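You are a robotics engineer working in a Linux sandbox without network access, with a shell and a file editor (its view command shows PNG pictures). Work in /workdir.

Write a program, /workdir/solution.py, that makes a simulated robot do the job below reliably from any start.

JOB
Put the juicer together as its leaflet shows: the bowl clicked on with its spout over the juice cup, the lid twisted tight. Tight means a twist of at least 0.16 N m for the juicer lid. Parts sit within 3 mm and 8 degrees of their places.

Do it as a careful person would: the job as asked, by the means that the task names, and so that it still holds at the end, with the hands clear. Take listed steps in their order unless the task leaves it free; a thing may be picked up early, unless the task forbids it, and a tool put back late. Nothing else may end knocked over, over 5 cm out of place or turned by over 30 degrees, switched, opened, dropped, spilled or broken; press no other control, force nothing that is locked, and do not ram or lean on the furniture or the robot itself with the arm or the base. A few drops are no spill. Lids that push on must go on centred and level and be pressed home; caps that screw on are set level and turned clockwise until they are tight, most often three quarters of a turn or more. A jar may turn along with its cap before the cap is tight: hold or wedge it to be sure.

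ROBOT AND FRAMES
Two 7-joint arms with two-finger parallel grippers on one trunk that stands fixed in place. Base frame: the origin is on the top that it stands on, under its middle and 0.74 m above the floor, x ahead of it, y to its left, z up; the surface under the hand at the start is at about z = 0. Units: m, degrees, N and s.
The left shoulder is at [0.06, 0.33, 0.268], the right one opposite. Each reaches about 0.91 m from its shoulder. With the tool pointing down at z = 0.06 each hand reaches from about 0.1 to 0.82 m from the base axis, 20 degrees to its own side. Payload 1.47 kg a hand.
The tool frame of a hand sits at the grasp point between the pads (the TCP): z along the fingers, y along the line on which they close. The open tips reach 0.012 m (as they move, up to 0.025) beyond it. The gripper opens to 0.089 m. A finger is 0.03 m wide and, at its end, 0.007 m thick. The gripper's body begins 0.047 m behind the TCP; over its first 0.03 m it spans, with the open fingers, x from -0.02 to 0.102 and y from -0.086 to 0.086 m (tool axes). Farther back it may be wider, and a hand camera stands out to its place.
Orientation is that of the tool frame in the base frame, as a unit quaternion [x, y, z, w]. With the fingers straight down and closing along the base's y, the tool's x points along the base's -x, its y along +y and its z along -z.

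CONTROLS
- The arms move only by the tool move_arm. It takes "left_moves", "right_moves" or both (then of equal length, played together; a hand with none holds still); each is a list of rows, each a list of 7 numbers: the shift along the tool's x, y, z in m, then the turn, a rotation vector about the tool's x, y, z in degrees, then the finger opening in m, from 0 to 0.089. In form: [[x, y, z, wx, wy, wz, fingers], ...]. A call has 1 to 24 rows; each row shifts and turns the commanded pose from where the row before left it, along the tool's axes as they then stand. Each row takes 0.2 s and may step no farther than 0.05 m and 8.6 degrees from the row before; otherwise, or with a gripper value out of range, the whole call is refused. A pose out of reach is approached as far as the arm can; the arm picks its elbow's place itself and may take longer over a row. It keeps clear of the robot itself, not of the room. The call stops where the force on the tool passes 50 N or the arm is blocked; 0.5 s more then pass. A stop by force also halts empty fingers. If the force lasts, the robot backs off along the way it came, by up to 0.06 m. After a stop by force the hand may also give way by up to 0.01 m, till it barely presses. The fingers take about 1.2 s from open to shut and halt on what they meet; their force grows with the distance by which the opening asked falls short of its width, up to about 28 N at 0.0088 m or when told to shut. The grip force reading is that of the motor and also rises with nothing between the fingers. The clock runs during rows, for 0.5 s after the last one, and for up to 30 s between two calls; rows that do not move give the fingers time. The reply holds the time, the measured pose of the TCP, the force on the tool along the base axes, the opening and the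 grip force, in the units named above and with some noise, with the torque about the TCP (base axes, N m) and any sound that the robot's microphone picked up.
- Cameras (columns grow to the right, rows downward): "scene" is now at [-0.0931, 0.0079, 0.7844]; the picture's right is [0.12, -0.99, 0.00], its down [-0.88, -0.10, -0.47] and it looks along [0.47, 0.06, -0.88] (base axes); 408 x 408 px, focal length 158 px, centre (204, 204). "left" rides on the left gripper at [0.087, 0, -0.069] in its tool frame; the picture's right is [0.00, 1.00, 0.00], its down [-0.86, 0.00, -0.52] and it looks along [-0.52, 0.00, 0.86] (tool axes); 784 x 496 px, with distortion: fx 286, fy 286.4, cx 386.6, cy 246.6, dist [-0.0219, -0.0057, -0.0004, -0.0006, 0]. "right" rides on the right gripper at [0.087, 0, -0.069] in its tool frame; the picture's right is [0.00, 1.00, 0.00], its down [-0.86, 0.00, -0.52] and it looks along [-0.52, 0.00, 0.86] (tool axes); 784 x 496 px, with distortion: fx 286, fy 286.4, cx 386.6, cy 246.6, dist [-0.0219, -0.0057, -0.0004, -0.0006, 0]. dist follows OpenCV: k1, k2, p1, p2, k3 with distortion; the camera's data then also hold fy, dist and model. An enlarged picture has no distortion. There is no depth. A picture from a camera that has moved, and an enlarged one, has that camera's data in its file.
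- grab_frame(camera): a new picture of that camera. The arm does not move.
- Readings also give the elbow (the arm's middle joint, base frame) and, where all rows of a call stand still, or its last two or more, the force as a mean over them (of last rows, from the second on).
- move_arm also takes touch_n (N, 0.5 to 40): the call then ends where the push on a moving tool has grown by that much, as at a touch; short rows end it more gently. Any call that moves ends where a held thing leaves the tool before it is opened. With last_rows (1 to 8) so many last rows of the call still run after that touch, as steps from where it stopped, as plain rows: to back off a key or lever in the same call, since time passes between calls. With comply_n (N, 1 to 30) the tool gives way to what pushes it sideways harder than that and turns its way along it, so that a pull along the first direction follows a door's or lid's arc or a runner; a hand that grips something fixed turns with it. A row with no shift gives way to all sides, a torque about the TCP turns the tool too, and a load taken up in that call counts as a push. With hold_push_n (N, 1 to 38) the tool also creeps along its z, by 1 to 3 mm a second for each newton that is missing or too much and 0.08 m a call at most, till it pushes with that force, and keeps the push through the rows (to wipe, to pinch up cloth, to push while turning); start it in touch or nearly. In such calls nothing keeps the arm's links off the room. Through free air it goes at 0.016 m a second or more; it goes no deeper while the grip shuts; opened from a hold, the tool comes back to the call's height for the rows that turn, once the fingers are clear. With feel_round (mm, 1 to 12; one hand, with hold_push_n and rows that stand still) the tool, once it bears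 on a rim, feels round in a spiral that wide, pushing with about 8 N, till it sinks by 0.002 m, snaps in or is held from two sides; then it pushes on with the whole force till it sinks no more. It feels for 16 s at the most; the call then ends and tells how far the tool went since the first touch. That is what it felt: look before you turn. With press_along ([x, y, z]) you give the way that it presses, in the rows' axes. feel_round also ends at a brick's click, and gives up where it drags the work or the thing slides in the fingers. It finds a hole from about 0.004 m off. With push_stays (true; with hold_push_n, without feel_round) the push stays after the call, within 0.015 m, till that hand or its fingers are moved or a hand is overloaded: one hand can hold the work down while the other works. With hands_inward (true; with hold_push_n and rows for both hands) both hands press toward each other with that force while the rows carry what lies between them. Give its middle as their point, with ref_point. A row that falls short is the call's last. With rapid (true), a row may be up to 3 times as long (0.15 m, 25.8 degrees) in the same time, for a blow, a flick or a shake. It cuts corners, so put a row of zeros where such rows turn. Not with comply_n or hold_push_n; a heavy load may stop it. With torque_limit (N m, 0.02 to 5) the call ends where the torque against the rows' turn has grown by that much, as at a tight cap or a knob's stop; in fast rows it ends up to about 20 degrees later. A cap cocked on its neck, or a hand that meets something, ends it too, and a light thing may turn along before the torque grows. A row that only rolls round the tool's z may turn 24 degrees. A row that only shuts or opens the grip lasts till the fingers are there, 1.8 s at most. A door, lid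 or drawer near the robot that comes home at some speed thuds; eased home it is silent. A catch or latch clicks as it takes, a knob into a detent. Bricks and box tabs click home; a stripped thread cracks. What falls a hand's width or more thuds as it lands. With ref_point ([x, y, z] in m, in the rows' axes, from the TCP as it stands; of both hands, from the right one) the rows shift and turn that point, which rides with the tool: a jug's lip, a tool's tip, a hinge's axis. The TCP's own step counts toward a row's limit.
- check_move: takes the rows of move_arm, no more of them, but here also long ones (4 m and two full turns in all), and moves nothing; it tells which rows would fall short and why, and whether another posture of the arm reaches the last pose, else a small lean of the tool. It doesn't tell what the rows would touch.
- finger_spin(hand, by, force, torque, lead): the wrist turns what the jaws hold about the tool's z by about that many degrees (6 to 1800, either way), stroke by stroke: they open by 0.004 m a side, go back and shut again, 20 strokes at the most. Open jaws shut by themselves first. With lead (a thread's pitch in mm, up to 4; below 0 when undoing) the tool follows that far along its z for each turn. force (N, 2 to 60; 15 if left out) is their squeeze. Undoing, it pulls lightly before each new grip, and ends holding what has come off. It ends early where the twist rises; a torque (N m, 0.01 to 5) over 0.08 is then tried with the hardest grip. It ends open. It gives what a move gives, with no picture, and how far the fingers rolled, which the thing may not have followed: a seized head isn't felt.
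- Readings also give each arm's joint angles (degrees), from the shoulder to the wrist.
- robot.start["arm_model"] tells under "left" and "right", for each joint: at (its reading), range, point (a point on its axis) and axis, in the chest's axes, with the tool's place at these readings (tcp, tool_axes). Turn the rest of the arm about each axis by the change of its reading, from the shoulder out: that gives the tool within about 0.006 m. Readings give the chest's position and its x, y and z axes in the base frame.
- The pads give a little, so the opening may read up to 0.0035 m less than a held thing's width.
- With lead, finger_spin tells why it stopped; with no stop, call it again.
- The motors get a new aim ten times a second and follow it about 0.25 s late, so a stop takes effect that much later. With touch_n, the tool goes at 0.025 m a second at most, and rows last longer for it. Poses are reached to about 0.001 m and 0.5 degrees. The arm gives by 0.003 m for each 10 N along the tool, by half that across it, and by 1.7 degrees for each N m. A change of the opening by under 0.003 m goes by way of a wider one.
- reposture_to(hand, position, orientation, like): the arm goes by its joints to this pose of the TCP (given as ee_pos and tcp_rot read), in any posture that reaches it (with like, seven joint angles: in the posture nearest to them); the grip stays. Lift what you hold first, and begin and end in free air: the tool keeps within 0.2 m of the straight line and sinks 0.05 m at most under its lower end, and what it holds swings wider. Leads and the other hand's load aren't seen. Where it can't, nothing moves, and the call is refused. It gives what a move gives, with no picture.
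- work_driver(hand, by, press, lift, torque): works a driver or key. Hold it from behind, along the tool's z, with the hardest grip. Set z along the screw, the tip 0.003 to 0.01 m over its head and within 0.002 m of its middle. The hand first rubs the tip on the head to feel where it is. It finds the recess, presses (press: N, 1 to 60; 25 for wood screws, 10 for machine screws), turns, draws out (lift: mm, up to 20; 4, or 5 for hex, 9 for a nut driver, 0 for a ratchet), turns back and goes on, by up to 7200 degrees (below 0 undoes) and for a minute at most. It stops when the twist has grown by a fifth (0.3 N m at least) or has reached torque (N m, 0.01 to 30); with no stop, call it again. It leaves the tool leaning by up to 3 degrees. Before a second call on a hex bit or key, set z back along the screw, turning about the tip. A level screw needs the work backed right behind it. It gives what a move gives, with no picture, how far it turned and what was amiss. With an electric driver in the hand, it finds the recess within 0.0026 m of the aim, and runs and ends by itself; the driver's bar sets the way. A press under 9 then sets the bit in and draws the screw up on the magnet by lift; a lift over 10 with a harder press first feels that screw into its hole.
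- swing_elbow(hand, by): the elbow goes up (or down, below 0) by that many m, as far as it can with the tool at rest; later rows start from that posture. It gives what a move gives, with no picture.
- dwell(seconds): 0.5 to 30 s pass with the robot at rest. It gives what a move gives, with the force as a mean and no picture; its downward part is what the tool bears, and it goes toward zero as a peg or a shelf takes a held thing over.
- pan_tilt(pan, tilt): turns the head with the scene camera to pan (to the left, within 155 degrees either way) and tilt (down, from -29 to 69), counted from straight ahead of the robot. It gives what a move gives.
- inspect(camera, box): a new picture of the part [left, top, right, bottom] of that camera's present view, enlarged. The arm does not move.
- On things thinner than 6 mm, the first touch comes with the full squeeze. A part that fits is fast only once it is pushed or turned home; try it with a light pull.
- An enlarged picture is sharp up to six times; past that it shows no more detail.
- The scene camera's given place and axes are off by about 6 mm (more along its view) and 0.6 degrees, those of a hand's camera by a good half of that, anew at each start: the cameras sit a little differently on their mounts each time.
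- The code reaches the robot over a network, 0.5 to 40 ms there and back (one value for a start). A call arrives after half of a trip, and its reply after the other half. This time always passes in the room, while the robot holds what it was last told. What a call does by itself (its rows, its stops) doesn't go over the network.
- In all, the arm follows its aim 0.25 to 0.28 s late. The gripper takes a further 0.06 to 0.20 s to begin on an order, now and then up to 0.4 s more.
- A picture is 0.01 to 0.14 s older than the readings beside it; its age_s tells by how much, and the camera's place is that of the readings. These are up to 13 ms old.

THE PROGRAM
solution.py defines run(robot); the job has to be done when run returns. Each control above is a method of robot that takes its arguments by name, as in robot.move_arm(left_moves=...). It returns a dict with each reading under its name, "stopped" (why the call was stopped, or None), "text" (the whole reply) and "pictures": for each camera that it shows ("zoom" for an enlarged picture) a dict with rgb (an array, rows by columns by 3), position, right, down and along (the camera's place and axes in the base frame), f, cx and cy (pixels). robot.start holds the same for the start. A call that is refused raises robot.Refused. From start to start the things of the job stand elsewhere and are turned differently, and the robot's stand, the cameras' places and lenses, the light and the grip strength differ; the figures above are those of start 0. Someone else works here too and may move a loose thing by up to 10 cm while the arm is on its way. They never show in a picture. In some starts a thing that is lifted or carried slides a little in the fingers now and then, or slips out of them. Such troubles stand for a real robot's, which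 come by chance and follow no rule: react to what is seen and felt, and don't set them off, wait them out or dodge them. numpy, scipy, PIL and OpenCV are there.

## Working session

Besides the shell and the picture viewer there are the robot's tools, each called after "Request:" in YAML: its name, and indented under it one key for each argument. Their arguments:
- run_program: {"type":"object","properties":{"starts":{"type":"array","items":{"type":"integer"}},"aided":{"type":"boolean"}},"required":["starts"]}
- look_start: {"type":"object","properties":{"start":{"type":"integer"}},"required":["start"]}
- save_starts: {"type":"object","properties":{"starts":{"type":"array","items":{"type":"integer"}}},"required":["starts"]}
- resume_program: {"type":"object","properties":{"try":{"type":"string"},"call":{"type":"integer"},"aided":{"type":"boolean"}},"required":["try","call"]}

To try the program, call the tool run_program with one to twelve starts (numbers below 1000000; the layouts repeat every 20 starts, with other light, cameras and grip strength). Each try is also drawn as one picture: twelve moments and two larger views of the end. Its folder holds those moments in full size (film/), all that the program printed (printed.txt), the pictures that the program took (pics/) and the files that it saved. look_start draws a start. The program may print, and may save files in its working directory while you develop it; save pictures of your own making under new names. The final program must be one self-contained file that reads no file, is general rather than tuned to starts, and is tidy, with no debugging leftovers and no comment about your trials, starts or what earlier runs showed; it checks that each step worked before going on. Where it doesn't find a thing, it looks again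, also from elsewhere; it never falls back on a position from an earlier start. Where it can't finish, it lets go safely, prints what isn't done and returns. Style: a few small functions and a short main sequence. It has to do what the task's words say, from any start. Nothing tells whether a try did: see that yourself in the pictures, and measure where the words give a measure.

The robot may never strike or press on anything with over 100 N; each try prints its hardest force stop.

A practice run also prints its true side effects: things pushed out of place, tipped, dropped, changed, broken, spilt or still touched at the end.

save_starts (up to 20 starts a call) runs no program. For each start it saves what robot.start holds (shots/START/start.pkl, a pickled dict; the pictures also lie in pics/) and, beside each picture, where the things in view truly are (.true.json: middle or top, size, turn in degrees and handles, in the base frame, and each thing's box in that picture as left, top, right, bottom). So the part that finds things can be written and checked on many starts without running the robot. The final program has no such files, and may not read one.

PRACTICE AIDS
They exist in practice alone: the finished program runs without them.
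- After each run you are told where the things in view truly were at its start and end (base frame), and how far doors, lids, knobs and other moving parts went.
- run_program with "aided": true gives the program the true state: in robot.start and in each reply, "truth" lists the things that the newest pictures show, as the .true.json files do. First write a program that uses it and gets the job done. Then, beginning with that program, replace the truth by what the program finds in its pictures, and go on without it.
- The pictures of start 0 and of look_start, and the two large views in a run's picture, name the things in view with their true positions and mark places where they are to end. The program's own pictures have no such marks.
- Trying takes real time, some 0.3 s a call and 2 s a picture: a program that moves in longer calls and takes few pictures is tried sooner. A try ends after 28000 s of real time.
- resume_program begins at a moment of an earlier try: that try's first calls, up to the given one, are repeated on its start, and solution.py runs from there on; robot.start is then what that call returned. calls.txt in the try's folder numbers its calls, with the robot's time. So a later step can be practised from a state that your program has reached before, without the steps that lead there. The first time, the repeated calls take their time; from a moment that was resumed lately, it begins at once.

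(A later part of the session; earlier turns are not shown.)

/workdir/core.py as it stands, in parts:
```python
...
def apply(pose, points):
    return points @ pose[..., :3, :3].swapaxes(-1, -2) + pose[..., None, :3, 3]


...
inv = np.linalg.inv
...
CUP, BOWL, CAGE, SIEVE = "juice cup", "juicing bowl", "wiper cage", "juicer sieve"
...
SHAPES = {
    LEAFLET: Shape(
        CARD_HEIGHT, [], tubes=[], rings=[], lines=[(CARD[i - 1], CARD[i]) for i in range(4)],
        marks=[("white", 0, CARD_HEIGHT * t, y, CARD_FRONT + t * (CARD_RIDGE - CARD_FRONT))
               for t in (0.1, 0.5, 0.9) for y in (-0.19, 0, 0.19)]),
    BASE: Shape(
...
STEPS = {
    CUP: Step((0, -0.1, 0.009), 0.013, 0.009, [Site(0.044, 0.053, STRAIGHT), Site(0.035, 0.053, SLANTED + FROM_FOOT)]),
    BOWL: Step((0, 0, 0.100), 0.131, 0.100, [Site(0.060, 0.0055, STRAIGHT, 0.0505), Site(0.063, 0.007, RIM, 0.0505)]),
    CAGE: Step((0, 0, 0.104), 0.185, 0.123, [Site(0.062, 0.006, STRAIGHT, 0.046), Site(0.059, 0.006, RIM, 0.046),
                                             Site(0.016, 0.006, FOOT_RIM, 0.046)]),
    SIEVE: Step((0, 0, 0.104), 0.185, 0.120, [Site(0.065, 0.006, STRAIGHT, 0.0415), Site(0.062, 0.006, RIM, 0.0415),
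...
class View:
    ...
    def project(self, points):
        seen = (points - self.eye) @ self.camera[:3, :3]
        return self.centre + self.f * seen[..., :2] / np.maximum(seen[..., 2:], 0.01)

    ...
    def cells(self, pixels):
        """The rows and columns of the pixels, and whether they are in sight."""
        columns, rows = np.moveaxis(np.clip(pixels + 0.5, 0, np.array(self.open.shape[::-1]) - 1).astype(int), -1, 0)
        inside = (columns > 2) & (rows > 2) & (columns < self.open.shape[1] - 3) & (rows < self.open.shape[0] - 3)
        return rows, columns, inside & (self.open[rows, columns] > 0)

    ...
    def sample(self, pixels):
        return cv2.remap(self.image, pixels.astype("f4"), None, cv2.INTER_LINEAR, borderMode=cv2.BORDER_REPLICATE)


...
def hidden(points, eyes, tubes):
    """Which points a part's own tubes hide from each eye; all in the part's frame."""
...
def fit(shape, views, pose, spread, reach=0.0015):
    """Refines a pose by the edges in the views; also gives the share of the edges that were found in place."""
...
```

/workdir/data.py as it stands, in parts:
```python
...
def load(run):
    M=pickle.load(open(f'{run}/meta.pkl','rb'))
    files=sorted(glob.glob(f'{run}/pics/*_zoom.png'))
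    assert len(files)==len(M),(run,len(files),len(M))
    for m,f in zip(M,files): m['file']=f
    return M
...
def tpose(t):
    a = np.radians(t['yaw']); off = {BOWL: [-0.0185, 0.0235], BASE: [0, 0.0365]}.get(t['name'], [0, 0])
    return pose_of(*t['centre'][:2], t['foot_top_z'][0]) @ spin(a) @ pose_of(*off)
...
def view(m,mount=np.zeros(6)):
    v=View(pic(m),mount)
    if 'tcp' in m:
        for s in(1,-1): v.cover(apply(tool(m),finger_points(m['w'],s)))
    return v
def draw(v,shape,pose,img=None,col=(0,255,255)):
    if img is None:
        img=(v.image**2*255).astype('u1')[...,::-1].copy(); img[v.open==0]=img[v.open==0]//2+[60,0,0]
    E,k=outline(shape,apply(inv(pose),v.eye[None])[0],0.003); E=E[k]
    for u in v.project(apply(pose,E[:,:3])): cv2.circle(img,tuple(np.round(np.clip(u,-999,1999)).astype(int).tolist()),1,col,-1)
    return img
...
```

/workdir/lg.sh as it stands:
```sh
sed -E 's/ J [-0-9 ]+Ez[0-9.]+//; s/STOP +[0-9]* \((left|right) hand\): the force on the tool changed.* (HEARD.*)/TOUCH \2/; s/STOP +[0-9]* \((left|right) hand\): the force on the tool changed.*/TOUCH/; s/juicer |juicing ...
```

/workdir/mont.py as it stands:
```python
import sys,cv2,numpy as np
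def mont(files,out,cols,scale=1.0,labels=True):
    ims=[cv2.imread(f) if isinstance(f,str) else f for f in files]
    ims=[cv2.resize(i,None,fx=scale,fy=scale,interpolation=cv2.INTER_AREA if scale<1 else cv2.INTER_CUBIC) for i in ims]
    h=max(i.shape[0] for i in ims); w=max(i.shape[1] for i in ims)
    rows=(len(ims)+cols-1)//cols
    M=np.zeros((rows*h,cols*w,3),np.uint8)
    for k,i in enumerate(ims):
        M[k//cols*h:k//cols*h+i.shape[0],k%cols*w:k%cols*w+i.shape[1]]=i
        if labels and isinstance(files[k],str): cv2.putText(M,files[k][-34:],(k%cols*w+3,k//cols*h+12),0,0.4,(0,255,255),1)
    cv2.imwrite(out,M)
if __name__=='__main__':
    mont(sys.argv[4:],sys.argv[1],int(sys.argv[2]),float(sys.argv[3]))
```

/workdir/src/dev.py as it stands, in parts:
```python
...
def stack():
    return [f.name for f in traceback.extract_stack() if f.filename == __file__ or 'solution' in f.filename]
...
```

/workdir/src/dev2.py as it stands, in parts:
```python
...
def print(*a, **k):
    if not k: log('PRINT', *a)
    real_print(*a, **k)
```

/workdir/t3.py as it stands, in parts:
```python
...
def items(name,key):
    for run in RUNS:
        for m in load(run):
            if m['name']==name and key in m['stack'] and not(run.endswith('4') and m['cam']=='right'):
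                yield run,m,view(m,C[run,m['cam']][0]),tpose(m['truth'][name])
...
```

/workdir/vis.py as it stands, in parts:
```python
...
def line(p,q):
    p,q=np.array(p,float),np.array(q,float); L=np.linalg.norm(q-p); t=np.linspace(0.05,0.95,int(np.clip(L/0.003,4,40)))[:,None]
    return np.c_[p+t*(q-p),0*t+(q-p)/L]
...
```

```bash
cd /workdir && W=170 bash lg.sh runs/018_start2 | grep -vE "travel|settle|FIND .* None" | sed -n 12,150p
```

```text
  CAL right [-2.86 -0.83 -3.98  0.18 -0.12  0.11] d(-0.9 0.0 0.0) dy0.3 Tt0
PLAN cup left 0 (248.3 541.0 1.3 y60 t0.0) lean 10
  SIGHT cup (244.2 545.0 3.6 y60 t0.1) d(0.2 -0.0 -0.4) Tt0 [0.3, 0.93, 0.9]
39 72s l pick (258.9 540.4 136.8 y160 t10.1) F [-0.7, -0.5, 0.3] Tz -0.02 w77.8  
40 73s l pick (253.4 543.5 103.2 y160 t9.9) F [0.2, -0.2, 1.1] Tz -0.01 w77.8  
41 75s l pick (247.3 543.1 66.9 y160 t9.9) F [-0.1, 0.9, 0.7] Tz -0.01 w77.8  
44 79s l pick>fingers (247.2 543.8 67.9 y160 t10.2) F [0.1, -0.3, 0.7] Tz 0.02 w53.9  
45 80s l  (247.7 543.5 87.0 y160 t10.2) F [0.2, -1.2, -0.8] Tz 0.02 w53.9  
  LOAD cup (367.1 258.8 43.6 y123 t0.2) d(0.2 -0.1 -0.4) Tt0 [0.93, 0.7] slid 0.4
  JUICER True d(-0.9 -0.1 0.0) dy-0.1 Tt0 [0.7, 0.58]
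49 87s l lower (369.2 260.6 83.2 y-137 t10.0) F [0.6, -0.1, -0.8] Tz 0.02 w53.9  
  LOAD cup (367.1 258.2 19.0 y123 t0.2) d(0.0 0.3 -0.0) Tt0 [0.93, 0.72] slid 0.2
  JUICER True d(-0.8 -0.4 0.0) dy0.1 Tt0 [0.89, 0.91]
51 88s l lower (370.4 260.6 77.4 y-137 t10.0) F [0.1, 0.0, -0.9] Tz 0.03 w53.9  
52 89s l lower (370.9 261.2 73.3 y-137 t10.0) F [-0.1, -0.4, 0.0] Tz 0.01 w53.9 TOUCH
53 90s l let_go>fingers (370.9 261.1 73.3 y-137 t10.0) F [0.5, 0.0, 0.3] Tz 0.01 w58.8  
54 92s l let_go>fingers (370.9 261.1 73.3 y-137 t10.0) F [-0.3, -0.2, -0.5] Tz 0.01 w68.8  
55 93s l let_go (378.2 267.6 134.2 y-137 t9.9) F [0.5, -0.6, -0.3] Tz -0.01 w68.8  
  ON cup ('(-0.6 -1.1 -0.7 y0 t0.2)', 'd(0.5 -0.6 -0.7) Tt0', True) [0.92, 0.91]
PRINT the cup is in place
PLAN bowl left 0 (277.2 -171.5 3.6 y171 t0.0) lean 0
  SIGHT bowl (269.5 -163.9 2.3 y161 t0.3) d(0.2 -0.6 -1.7) dy-4.6 Tt0 [0.27, 0.81]
61 99s l pick (301.7 -124.1 156.0 y141 t0.4) F [0.1, -0.8, -0.1] Tz -0.04 w30.8  
62 99s l pick (302.5 -123.6 123.9 y141 t0.3) F [-0.2, -0.6, -0.1] Tz -0.03 w30.8  
63 102s l pick (300.0 -125.2 83.9 y141 t0.3) F [-0.5, 0.3, -0.1] Tz 0.05 w30.8  
65 104s l pick>fingers (301.4 -124.4 86.5 y142 t0.3) F [-0.5, 0.1, 0.9] Tz -0.04 w4.9  
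66 104s l  (301.2 -124.2 107.5 y142 t0.3) F [-0.7, 0.2, -1.8] Tz 0.01 w4.9  
  LOAD bowl (285.1 203.3 159.1 y124 t0.4) d(-0.2 -0.6 0.1) dy-5.2 Tt1 [0.84, 0.83] slid 1.7
  JUICER True d(-0.0 -0.0 0.0) dy0.0 Tt0 [0.5, 0.49]
71 112s l lower (333.7 215.7 220.1 y102 t0.0) F [-0.8, -0.2, -2.4] Tz 0.03 w4.9  
  LOAD bowl (285.8 205.3 136.4 y123 t0.3) d(-0.1 -0.7 -0.6) dy-5.2 Tt0 [0.82, 0.69] slid 0.6
  JUICER True d(-0.2 0.3 0.0) dy-0.1 Tt0 [0.52, 0.52]
75 116s l lower (331.7 214.5 188.2 y103 t0.3) F [0.3, 0.1, -1.8] Tz 0.02 w4.9  
76 117s l lower>press (331.7 214.4 186.4 y103 t0.2) F [0.3, 0.4, -1.2] Tz 0.01 w4.9  
77 118s l click>press (332.1 214.5 183.7 y103 t0.5) F [-1.0, 0.6, 0.8] Tz -0.01 w4.9  
78 118s l click>press (332.0 215.1 183.1 y103 t0.3) F [-2.2, 2.2, 7.0] Tz -0.02 w4.9  HEARD snap
79 120s l let_go>fingers (332.0 215.1 183.0 y103 t0.3) F [-0.4, 0.3, -0.2] Tz 0.01 w10.9  
80 121s l let_go>fingers (332.0 215.1 183.0 y103 t0.3) F [0.7, 0.4, 1.1] Tz 0.0 w21.8  
81 122s l let_go (331.7 214.0 239.9 y103 t0.2) F [0.3, -0.7, 0.6] Tz 0.0 w21.8  
  ON bowl ('(0.1 0.1 -0.9 y0 t0.1)', 'd(0.1 -0.5 -0.9) dy-4.7 Tt0', True) [0.83, 0.85]
PRINT the bowl is in place
PLAN cage left 0 (409.3 589.4 2.7 y104 t0.0) lean 0
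  SIGHT cage (406.2 593.9 3.2 y104 t0.1) d(0.3 -0.1 -0.8) Tt0 [0.4, 0.9, 0.51]
86 127s l pick (408.7 547.6 160.3 y-176 t0.1) F [0.1, -1.0, 0.3] Tz -0.01 w31.0  
87 128s l pick (411.3 545.9 124.8 y-176 t0.0) F [0.0, -0.7, 0.0] Tz -0.01 w31.0  
88 130s l pick (409.3 549.1 90.6 y-176 t0.3) F [0.0, 0.5, -0.9] Tz 0.0 w31.0  
91 133s l pick>fingers (409.4 548.0 89.3 y-176 t0.3) F [-0.2, 0.6, 0.0] Tz -0.01 w6.0  
92 134s l  (410.2 547.0 110.2 y-176 t0.2) F [0.2, 0.4, -0.2] Tz 0.03 w6.0  
  LOAD cage (284.0 205.0 214.0 y33 t0.6) d(0.4 0.0 -1.0) Tt1 [0.84, 0.84] slid 1.3
  JUICER True d(-0.0 0.2 0.0) dy-0.4 Tt0 [0.67, 0.64]
97 142s l lower (241.7 187.9 278.5 y113 t0.6) F [-0.9, 0.7, 0.2] Tz -0.01 w6.0  
  LOAD cage (283.8 205.2 192.2 y33 t0.1) d(-0.2 0.2 -0.8) Tt0 [0.83, 0.83] slid 0.3
  JUICER True d(-0.1 0.4 0.0) dy-0.5 Tt0 [0.62, 0.62]
99 144s l lower (243.3 187.8 268.9 y113 t0.6) F [0.7, -0.2, 0.0] Tz -0.01 w6.0 TOUCH
  LOAD cage (284.4 204.5 215.2 y32 t0.4) d(0.3 -0.8 -0.8) Tt0 [0.83, 0.83] slid 0.5
  JUICER True d(-0.1 0.1 0.0) dy-1.1 Tt0 [0.66, 0.67]
104 149s l lower (241.0 187.7 277.9 y111 t0.7) F [-0.8, -0.5, -0.6] Tz -0.03 w6.0  
  LOAD cage (282.5 203.6 191.2 y32 t0.5) d(-0.2 -0.3 -0.8) Tt1 [0.83, 0.84] slid 0.6
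  JUICER True d(-0.2 0.3 0.0) dy-1.1 Tt0 [0.57, 0.57]
107 153s l lower (242.1 189.0 213.3 y112 t0.5) F [-0.3, -2.1, 0.2] Tz -0.1 w6.0  
108 154s l lower (241.6 188.5 210.3 y112 t0.7) F [-0.1, -0.6, 0.5] Tz 0.0 w6.0 TOUCH
109 156s l let_go>fingers (241.7 188.5 210.3 y112 t0.4) F [0.2, 1.3, -0.1] Tz -0.03 w12.0  
110 157s l let_go>fingers (241.7 188.5 210.3 y112 t0.4) F [0.4, 0.0, 0.8] Tz 0.03 w22.0  
111 158s l let_go (241.6 189.3 269.5 y112 t0.6) F [0.2, 0.2, 0.2] Tz -0.01 w22.0  
  ON cage ('(-0.2 -0.4 -0.2 y-0 t0.2)', 'd(0.6 -0.7 -0.2) Tt0', True) [0.8, 0.56]
PRINT the cage is in place
PLAN sieve left 0 (270.0 -305.5 3.1 y-34 t0.0) lean 0
  SIGHT sieve (272.3 -300.2 3.6 y-34 t0.1) d(0.2 -0.2 -0.4) Tt0 [0.46, 0.9]
118 163s l pick (294.3 -264.4 162.7 y146 t0.3) F [0.5, -0.1, -0.4] Tz 0.03 w31.0  
119 164s l pick (294.6 -265.2 129.4 y146 t0.5) F [0.0, -0.2, -0.1] Tz 0.0 w31.0  
120 166s l pick (295.0 -267.5 93.7 y146 t0.4) F [-0.6, -0.7, -0.9] Tz 0.01 w31.0  
122 169s l pick>fingers (295.5 -265.9 92.6 y146 t0.3) F [-0.7, -0.8, 0.3] Tz 0.01 w6.1  
123 170s l  (295.7 -265.6 112.8 y146 t0.1) F [0.1, 0.3, 0.5] Tz -0.02 w6.0  
  LOAD sieve (282.6 208.1 212.5 y2 t2.2) d(-0.0 -0.3 -0.5) Tt2 [0.64, 0.78] slid 3.5
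  JUICER True d(-0.7 -0.3 0.0) dy-0.9 Tt0 [0.57, 0.59]
129 180s l lower (282.8 246.2 278.8 y-178 t2.3) F [-0.4, 0.5, -0.7] Tz -0.03 w6.0  
  LOAD sieve (283.8 204.8 190.2 y2 t0.2) d(-0.1 -0.2 -0.8) Tt0 [0.77, 0.76] slid 0.4
  JUICER True d(-0.5 -0.3 0.0) dy-0.9 Tt0 [0.61, 0.59]
132 184s l lower (282.6 244.9 213.4 y-178 t2.3) F [-0.3, 0.1, -0.4] Tz 0.01 w6.0  
133 185s l lower (283.6 245.2 210.2 y-178 t2.3) F [-0.7, 0.7, 0.7] Tz -0.01 w6.0 TOUCH
134 186s l let_go>fingers (283.8 245.0 210.6 y-178 t2.3) F [0.4, -0.7, 1.5] Tz -0.02 w11.7  
135 187s l let_go>fingers (283.7 245.3 209.6 y-178 t2.3) F [-0.5, 0.1, 0.5] Tz -0.02 w21.5  
136 189s l let_go (282.3 247.4 270.7 y-178 t2.4) F [-0.7, -0.3, 0.7] Tz -0.02 w21.5  
  ON sieve ('(0.0 0.4 0.2 y-0 t0.9)', 'd(-1.1 -8.9 -4.8) !! Tt11', True) [0.67, 0.65]
PRINT the sieve is in place
PLAN auger left 0 (432.8 -146.4 0.1 y-100 t0.0) lean 0
  SIGHT auger (434.8 -140.2 1.3 y-100 t1.3) d(-1.6 1.1 -2.7) !! Tt0 [0.47, 0.84]
142 193s l pick (435.7 -142.1 163.1 y130 t0.9) F [0.0, 0.7, -0.3] Tz -0.04 w42.8  
143 195s l pick (436.3 -143.8 129.6 y130 t1.4) F [-0.4, 0.3, 0.0] Tz -0.03 w42.8  
144 197s l pick (438.0 -142.0 92.7 y130 t1.1) F [-0.2, -0.3, 0.0] Tz 0.01 w42.8  
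147 201s l pick>fingers (436.2 -141.5 93.5 y130 t0.9) F [0.9, -0.3, 2.2] Tz -0.02 w18.1  
148 202s l  (436.1 -141.3 112.0 y130 t1.1) F [0.4, -0.4, -1.9] Tz 0.0 w18.1  
  LOAD auger (281.8 203.3 215.7 y-78 t1.8) d(-1.0 0.3 -1.3) Tt0 [0.74, 0.66] slid 1.3
  JUICER True d(-0.2 0.2 0.0) dy-0.2 Tt0 [0.64, 0.53]
153 211s l lower (283.3 203.5 285.5 y153 t1.7) F [-0.1, -0.3, -0.9] Tz -0.01 w17.7  
  LOAD auger (282.0 207.7 192.2 y-77 t4.1) d(-3.0 2.1 -1.9) !! Tt2 [0.74, 0.78] slid 5.2
  JUICER True d(-0.2 0.0 0.0) dy0.1 Tt0 [0.71, 0.53]
156 216s l lower (283.4 207.1 223.4 y153 t5.1) F [-0.4, 0.1, -1.2] Tz 0.01 w17.7 TOUCH
  LOAD auger (287.3 199.6 214.8 y-77 t4.7) d(-0.3 -0.6 -2.3) Tt4 [0.65, 0.72] slid 5.2
  JUICER True d(-0.2 0.1 0.0) dy0.2 Tt0 [0.69, 0.55]
162 221s l lower (283.4 203.9 284.1 y153 t0.9) F [0.0, -0.1, -1.9] Tz 0.0 w17.7  
  LOAD auger (282.8 202.8 190.0 y-77 t0.7) d(-1.0 0.2 -3.0) !! Tt1 [0.76, 0.77] slid 0.8
  JUICER True d(-0.2 0.0 0.0) dy-0.1 Tt0 [0.76, 0.76]
166 227s l lower (283.5 204.4 202.1 y153 t1.1) F [0.2, 0.1, -2.3] Tz -0.01 w17.7  
167 228s l lower (283.9 204.4 196.1 y153 t1.2) F [-0.1, -0.2, 0.3] Tz -0.01 w17.7 TOUCH
168 230s l let_go>fingers (283.9 204.4 196.1 y153 t1.2) F [0.6, -0.1, 0.3] Tz 0.0 w23.1  
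169 231s l let_go>fingers (283.9 204.3 196.1 y153 t1.0) F [-0.4, -0.4, 0.3] Tz -0.02 w33.2  
170 232s l let_go (281.4 206.3 255.4 y153 t1.1) F [-0.6, 0.2, 0.4] Tz 0.02 w33.2  
  ON auger ('(3.1 1.0 -1.6 y0 t2.1)', 'd(-1.2 0.5 -1.7) Tt0', False) [0.82, 0.78]
PLAN auger left 0 (281.6 206.2 102.4 y123 t2.1) lean 0
  SIGHT auger (281.2 206.0 101.8 y123 t2.2) d(-1.5 0.3 -2.2) Tt0 [0.85, 0.74]
175 234s l pick (286.4 202.4 263.2 y153 t2.1) F [-1.4, 1.1, 0.6] Tz -0.03 w41.8  
176 235s l pick (285.8 204.1 228.8 y152 t2.1) F [0.4, -1.0, -0.1] Tz 0.0 w41.8  
177 237s l pick (284.6 203.3 193.2 y153 t2.3) F [0.0, -0.1, -0.1] Tz 0.01 w41.8  
180 240s l pick>fingers (284.4 204.2 193.9 y153 t1.8) F [-1.2, 0.1, 2.7] Tz 0.03 w17.6  
181 241s l  (283.8 204.2 212.1 y153 t2.0) F [0.7, 0.3, -2.1] Tz 0.0 w17.6  
  LOAD auger (283.7 204.6 216.8 y123 t1.4) d(-1.5 1.0 -0.2) Tt2 [0.7, 0.66] slid 2.1
  JUICER True d(-0.3 0.0 0.0) dy-0.1 Tt0 [0.73, 0.73]
186 246s l lower (284.3 205.3 281.2 y153 t1.7) F [-0.5, -0.3, -1.4] Tz 0.0 w17.6  
  LOAD auger (284.5 204.1 191.1 y123 t0.7) d(-2.1 0.4 -0.9) Tt4 [0.74, 0.72] slid 0.8
  JUICER True d(0.1 0.0 0.0) dy0.1 Tt0 [0.74, 0.75]
190 252s l lower (283.7 203.3 221.4 y153 t2.5) F [1.4, -0.8, -2.1] Tz -0.03 w17.6 TOUCH
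  LOAD auger (285.8 202.4 208.1 y123 t2.3) d(-0.6 0.1 -3.0) !! Tt1 [0.61, 0.74] slid 7.4
  JUICER True d(0.0 -0.1 0.0) dy0.3 Tt0 [0.69, 0.51]
196 257s l lower (284.3 203.7 287.7 y153 t0.1) F [0.1, -0.8, -1.4] Tz 0.01 w17.6  
  LOAD auger (283.8 203.8 190.1 y123 t0.1) d(-0.2 -0.2 -2.9) Tt1 [0.75, 0.65] slid 0.5
  JUICER True d(0.0 -0.3 0.0) dy0.2 Tt0 [0.75, 0.77]
198 261s l lower (284.6 204.5 222.4 y153 t0.1) F [-0.5, -0.4, -1.4] Tz 0.03 w17.6 TOUCH
  LOAD auger (285.6 203.2 215.7 y123 t0.4) d(-0.6 0.4 -3.3) !! Tt1 [0.78, 0.69] slid 0.2
  JUICER True d(-0.2 -0.0 0.0) dy0.3 Tt0 [0.75, 0.77]
204 266s l lower (284.8 203.5 287.6 y153 t0.5) F [0.0, 0.7, -2.7] Tz -0.01 w17.6  
  LOAD auger (283.6 203.1 190.6 y123 t0.6) d(-0.1 0.3 -2.4) Tt1 [0.72, 0.66] slid 0.6
  JUICER True d(0.0 -0.0 0.0) dy-0.3 Tt0 [0.77, 0.76]
208 272s l lower (285.1 203.1 204.3 y153 t0.2) F [-0.8, 0.0, -0.7] Tz 0.01 w17.6  
209 274s l lower (285.7 202.9 199.4 y153 t0.5) F [-1.2, 0.7, -0.1] Tz 0.0 w17.6 TOUCH
210 275s l let_go>fingers (285.7 202.9 199.4 y153 t0.5) F [-0.5, -0.1, -0.7] Tz -0.02 w23.2  
211 276s l let_go>fingers (285.7 202.9 199.4 y153 t0.5) F [0.1, -0.1, 0.6] Tz 0.0 w33.1  
212 278s l let_go (285.0 204.0 258.2 y153 t0.5) F [0.7, -0.6, -0.4] Tz 0.02 w33.1  
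  ON auger ('(3.2 2.2 -2.0 y0 t2.4)', 'd(-1.8 0.9 -2.0) Tt0', False) [0.81, 0.63]
```

```bash
cd /workdir && cat > ov.py <<'E'
"""ov.py RUN n1,n2,.. [cols] [scale]: overlay of the true pose"""
from data import *
from mont import mont
import sys
run=sys.argv[1]; ns=[int(x) for x in sys.argv[2].split(',')]
out=[]
for m in load(run):
    if m['n'] in ns:
        v=view(m,m.get('mount',np.zeros(6))); n=m.get('name')
        img=cv2.imread(m['file'])
        if len(sys.argv)<=5 and n in m['truth'] and m['truth'][n]['tilt']<2: draw(v,SHAPES[n],tpose(m['truth'][n]),img)
        cv2.putText(img,'%d %s'%(m['n'],n),(3,14),0,.5,(0,255,255)); out.append(img)
mont(out,'v/a.png',int(sys.argv[3]) if len(sys.argv)>3 else 2,float(sys.argv[4]) if len(sys.argv)>4 else 1)
E
python ov.py runs/018_start2 60,70,137,141,152,171 2
```

```text
(no output)
```

View /workdir/v/a.png

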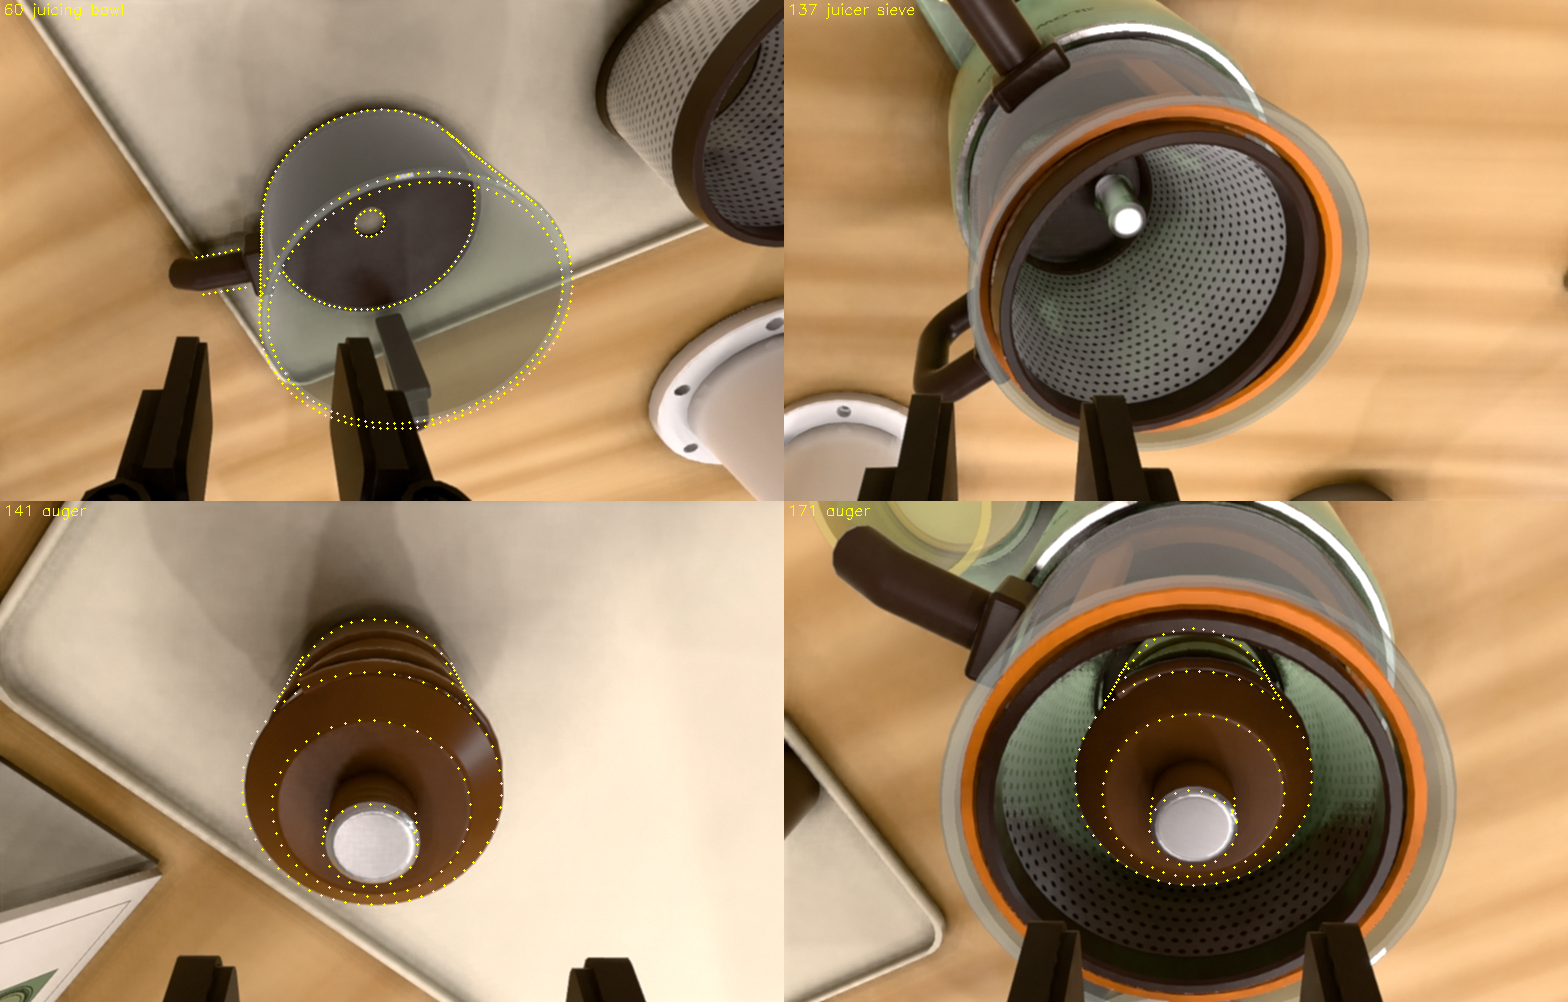

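```bash
cd /workdir && cat t4.py; cat > t11.py <<'E'
"""edge energy in (r,z) for a part, visible points only"""
from t3 import *
import sys
from scipy.ndimage import maximum_filter
name=[n for n in STEPS if sys.argv[1] in n][0]
S=SHAPES[name]; R=np.arange(0.002,0.05,0.00025); Z=np.arange(-0.004,0.085,0.00025)
out=[]
for half in (1,-1):
  acc=np.zeros((len(Z),len(R)))
  for run,m,v,T in items(name,'locate'):
    T,_=fit(S,[v],T,(.0005,.0005,.0003,1e-4,1e-4,1e-4))
    e=apply(inv(T),v.eye[None])[0]; a0=np.arctan2(e[1],e[0])+(0 if half>0 else np.pi)
    rr,zz=np.meshgrid(R,Z); s=0
    for t in a0+np.linspace(-1.5,1.5,30):
        P=apply(T,np.stack([rr*np.cos(t),rr*np.sin(t),zz],-1).reshape(-1,3)); uv=v.project(P)
        n=(v.project(P+1e-4*T[:3,:3]@[-np.sin(t),np.cos(t),0])-uv)[:,::-1]*[1,-1]; n/=np.linalg.norm(n,axis=1,keepdims=True)
        uv=uv.reshape(*rr.shape,2); n=n.reshape(uv.shape)
        s=s+np.sqrt(np.minimum(np.linalg.norm(v.sample(uv+n)-v.sample(uv-n),axis=-1),0.15))
    acc+=s
  acc-=acc.min(); acc/=acc.max()
  im=cv2.applyColorMap((acc**1.5*255).astype('u1')[::-1],cv2.COLORMAP_TURBO); im=cv2.resize(im,None,fx=2,fy=2)
  for r in range(10,52,10): x=int((r-2)*8); cv2.line(im,(x,0),(x,8),(255,255,255)); cv2.putText(im,str(r),(x-8,20),0,.4,(255,255,255))
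  for z in range(0,85,10): y=int(im.shape[0]-(z+4)*8); cv2.line(im,(0,y),(8,y),(255,255,255)); cv2.putText(im,str(z),(10,y+4),0,.4,(255,255,255))
  out.append(im)
  pk=np.argwhere((acc==maximum_filter(acc,7))&(acc>0.4)); pk=pk[np.argsort(-acc[pk[:,0],pk[:,1]])][:12]
  print(name,half,[(float(round(R[j]*1000,1)),float(round(Z[i]*1000,1)),float(round(acc[i,j],2))) for i,j in pk])
mont(out,sys.argv[2],2)
E
python t11.py auger v/b.png; python t11.py sieve v/c.png; python mont.py v/a.png 2 1 v/b.png v/c.png
```

```text
from t3 import *
import sys, copy
from scipy.optimize import least_squares
def one(S,kind,i):
    return Shape(S.height,S.bulk,rings=[S.rings[i]] if kind==0 else [],flanks=[S.flanks[i]] if kind==1 else [],tubes=S.tubes)
out=[]
for name in sys.argv[1:]:
    S=SHAPES[name]; S.rings=list(S.rings); S.flanks=list(S.flanks)
    D=[(v,T,[.001,.001,.0002,.002,.002,1e-6],0.) for _,_,v,T in items(name,'locate')]
    n0=len(D); seen=set()
    for run,m,v,T in items(name,'in_hand'):
        if run not in seen and m['truth'][name]['tilt']<2: D.append((v,T,[.0007,.0007,.0007,.02,.02,1e-6],0)); seen.add(run)
    for it in range(3):
        P=[fit(S,[v],T,sp,0.0015) for v,T,sp,_ in D]
        for kind,L in((0,S.rings),(1,S.flanks)):
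            for i in range(len(L)):
                try: M=[match(v,one(S,kind,i),p,0.001,-1) for (v,*_),(p,q) in zip(D,P)]
                except ValueError: continue
                def res(x):
                    r=[]
                    for (v,*_),(p,q),m in zip(D,P,M):
                        m=m.copy(); rad=np.hypot(m[:,0],m[:,1])[:,None]
                        if kind==0: m[:,:2]*=1+x[0]/rad; m[:,2]+=x[1]
                        else: t=(m[:,2:3]-L[i][1])/(L[i][3]-L[i][1]); m[:,:2]*=1+(x[0]*(1-t)+x[1]*t)/rad
                        r.append(misfits(v,p,m))
                    return np.concatenate(r)
                x=descend(res,np.zeros(2),np.array([.001,.001]),0.0003); r=abs(res(x))
                L[i]=(L[i][0]+x[0],L[i][1]+x[1]) if kind==0 else (L[i][0]+x[0],L[i][1],L[i][2]+x[1],L[i][3])
                if it==2: print('  ',name,np.round(np.array(L[i])*1000,1),'n',len(r),'in %.2f'%np.mean(r<0.0004),'g %.3f'%np.median(np.vstack(M)[:,7]) if len(r) else 0)
    E=np.array([(p-T)[:3,3] for (p,q),(v,T,*_) in zip(P,D)])*1000
    print(name,'q',np.round([q for p,q in P],2),'err',E[:n0].std(0).round(2),E[n0:].mean(0).round(2),E[n0:].std(0).round(2))
    out+=[draw(D[k][0],S,P[k][0]) for k in (1,n0+1)]
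mont(out,'v/a.png',2)
auger 1 [(9.0, 77.3, 1.0), (2.0, 64.5, 0.85), (2.5, 65.5, 0.85), (27.0, 56.8, 0.83), (4.3, 68.5, 0.82), (21.8, 1.8, 0.8), (27.0, 51.5, 0.76), (20.8, -2.5, 0.76), (26.8, 47.3, 0.76), (25.0, 36.8, 0.7), (25.8, 39.0, 0.69), (25.5, 38.0, 0.69)]
auger -1 [(9.3, 77.0, 1.0), (27.3, 57.5, 0.89), (2.0, 59.3, 0.73), (2.0, 60.8, 0.73), (20.0, 64.5, 0.61), (6.5, 52.3, 0.55), (17.3, 72.5, 0.53), (11.8, 80.8, 0.5), (8.8, 85.0, 0.48), (2.0, 14.0, 0.43), (30.3, 46.3, 0.42), (31.3, 44.5, 0.42)]
juicer sieve 1 [(43.5, 78.3, 1.0), (40.0, 77.5, 0.89), (43.8, 70.5, 0.83), (43.5, 69.3, 0.82), (43.3, 68.3, 0.82), (40.8, 80.0, 0.8), (31.3, 14.0, 0.78), (32.0, 16.8, 0.77), (28.8, 4.8, 0.75), (34.0, 26.3, 0.73), (29.8, -1.5, 0.73), (29.5, -2.5, 0.73)]
juicer sieve -1 [(26.8, 9.0, 1.0), (43.8, 78.3, 0.91), (40.3, 69.0, 0.9), (25.3, 1.5, 0.83), (26.8, -2.0, 0.8), (36.5, 73.3, 0.72), (32.0, 78.0, 0.71), (28.3, 57.8, 0.71), (29.3, 64.5, 0.69), (30.3, 71.3, 0.69), (13.8, 31.8, 0.68), (27.3, 51.3, 0.68)]
```

View /workdir/v/a.png

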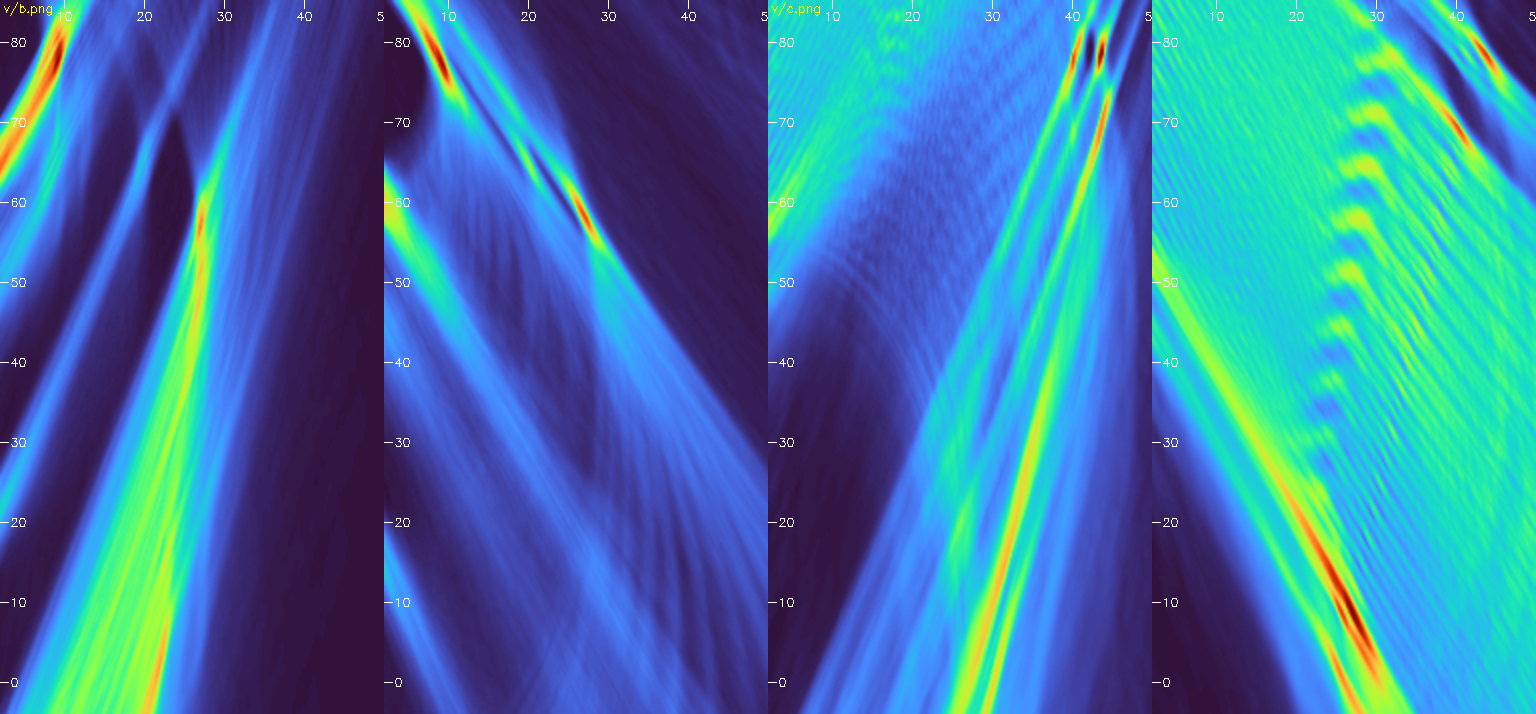

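```bash
cd /workdir && cat > t12.py <<'E'
from t3 import *
import sys
S=SHAPES[BOWL]; out=[]
for key in('locate','verify'):
  for run,m,v,T in list(items(BOWL,key))[:6]:
    T,_=fit(S,[v],T,(.0005,.0005,.0003,1e-4,1e-4,1e-4))
    img=draw(v,replace(S,tubes=[],rings=S.rings[:1]),T); out.append(img)
mont(out,'v/a.png',3,0.75)
E
python t12.py
```

```text
(no output)
```

View /workdir/v/a.png

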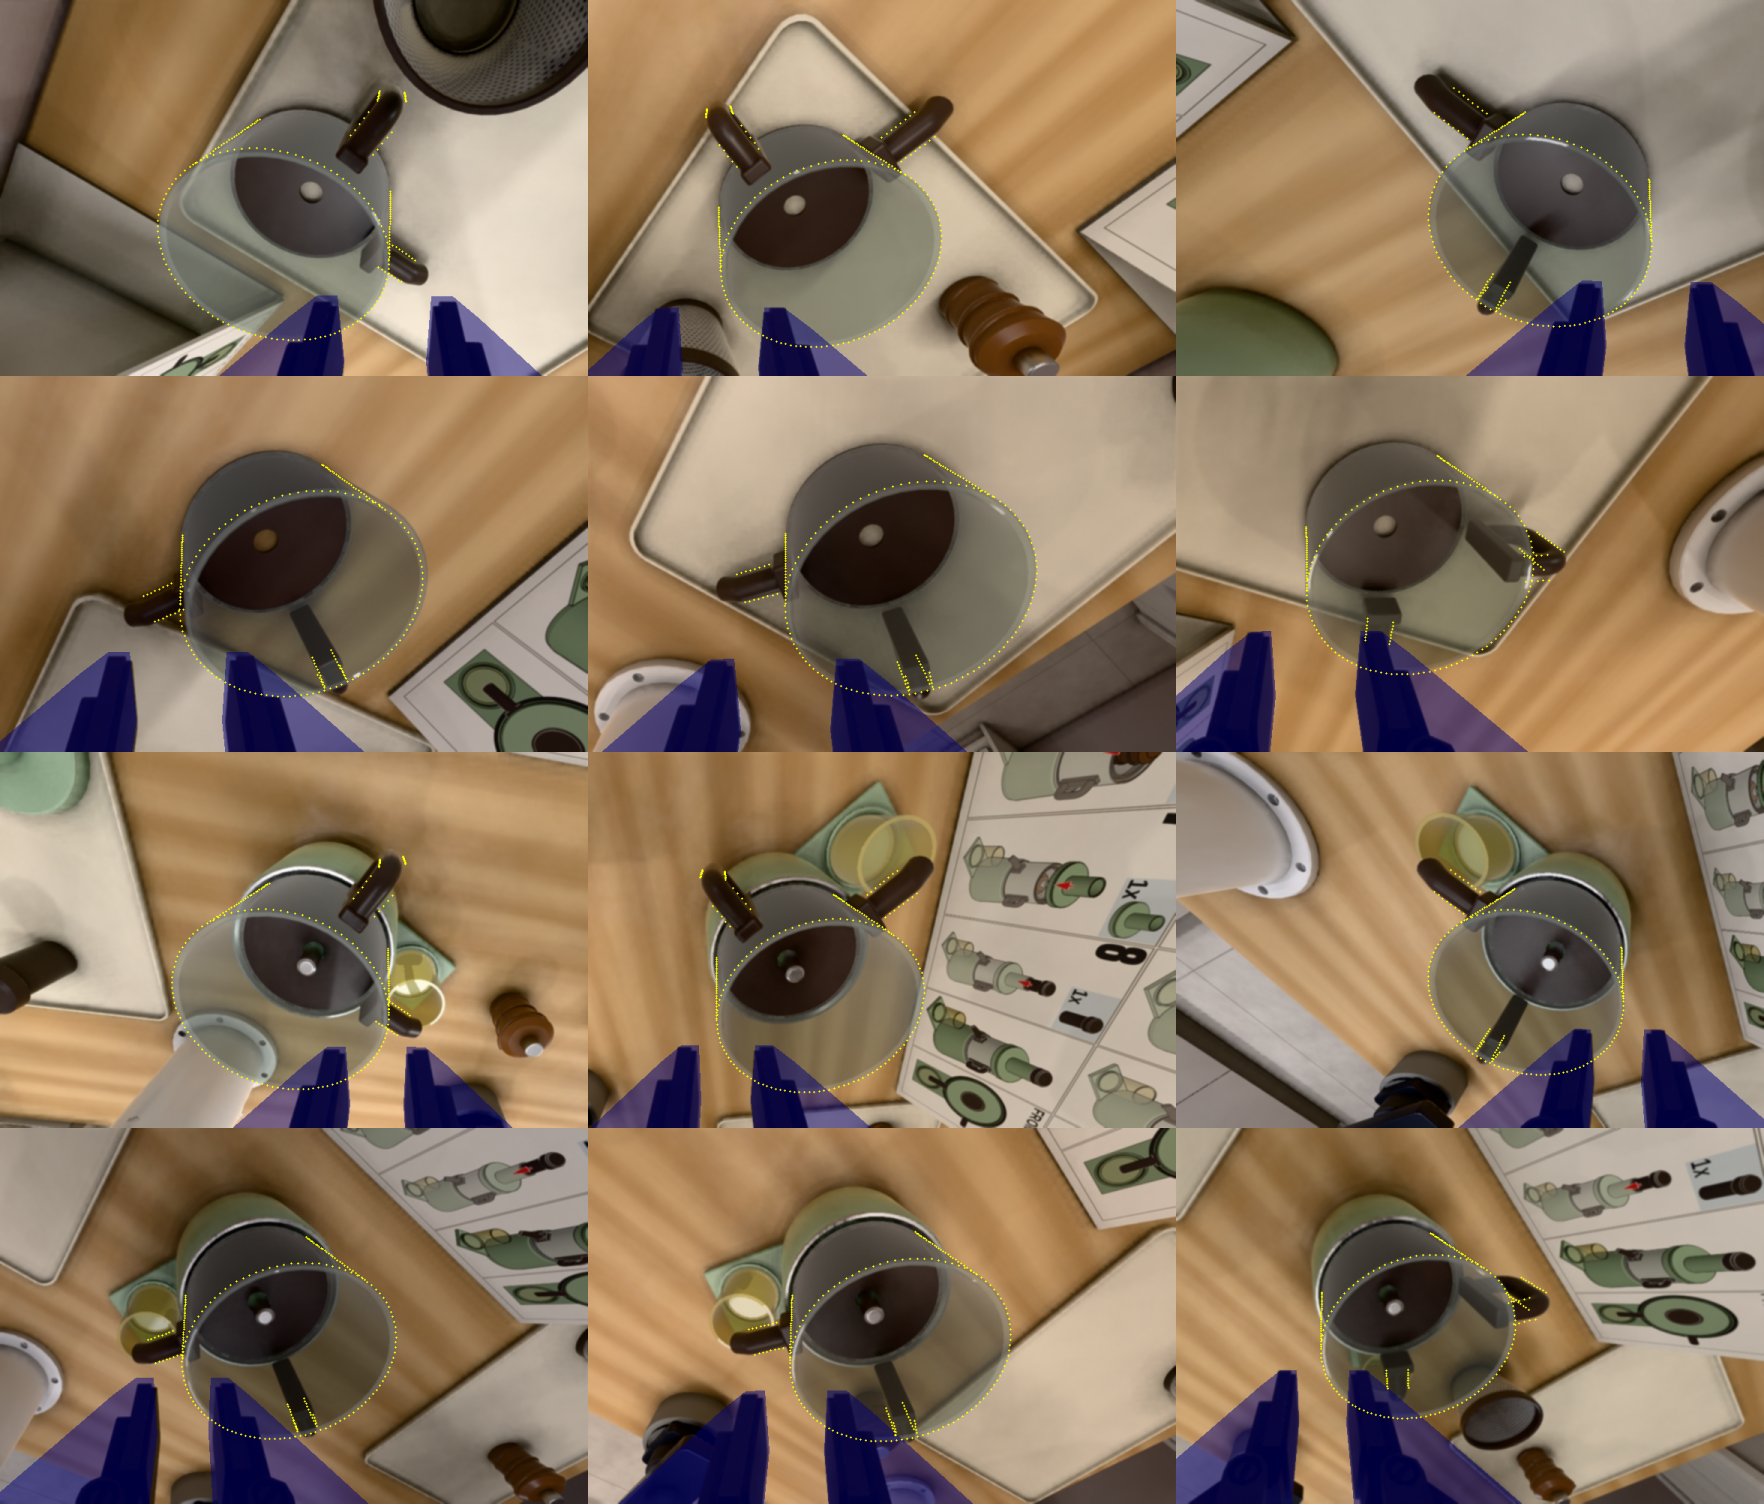

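```bash
cd /workdir && cat > t13.py <<'E'
from t3 import *
S=SHAPES[BOWL]; D=[]
for key in('locate','verify','in_hand'):
  for run,m,v,T in items(BOWL,key):
    if m['truth'][BOWL]['tilt']>1: continue
    T,_=fit(replace(S,rods=S.rods[:1]),[v],T,(.0007,.0007,.0007,1e-2,1e-2,1e-4)); D.append((v,T))
def dark(P):
    A=[]
    for v,T in D:
        uv=v.project(apply(T,P.reshape(-1,3))); b=v.sample(uv.reshape(*P.shape[:2],2)).mean(-1); ok=v.cells(uv)[2].reshape(b.shape)
        ok&=~hidden(P.reshape(-1,3),apply(inv(T),v.eye[None])[0],[(.052,0,0,.004)]).reshape(b.shape)
        A.append(np.where(ok,b/np.percentile(v.image,80),np.nan))
    return np.nanpercentile(A,85,axis=0)
r=np.arange(.045,.105,.00025); z=np.arange(.085,-.005,-.00025); R,Z=np.meshgrid(r,z); out=[]
def show(d,lab):
    im=cv2.applyColorMap((np.clip(np.nan_to_num(d)-.35,0,.5)*510).astype('u1'),cv2.COLORMAP_TURBO); im=cv2.resize(im,None,fx=1.5,fy=1.5)
    for k in range(50,105,10): x=int((k-45)*6); cv2.line(im,(x,0),(x,8),(255,255,255)); cv2.putText(im,str(k),(x-8,20),0,.4,(255,255,255))
    for k in range(0,85,10): y=int((85-k)*6); cv2.line(im,(0,y),(8,y),(255,255,255)); cv2.putText(im,str(k-lab),(10,y+4),0,.4,(255,255,255))
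    out.append(im)
show(dark(np.stack([0*R,-R,Z],-1)),0); show(dark(np.stack([Z-.04,-R,0*R+.018],-1)),40)
show(dark(np.stack([R,0*R,Z],-1)),0); show(dark(np.stack([R,Z-.04,0*R+.06],-1)),40)
mont(out,'v/a.png',4); print(len(D))
E
python t13.py 2>&1 | tail -1
```

```text
34
```

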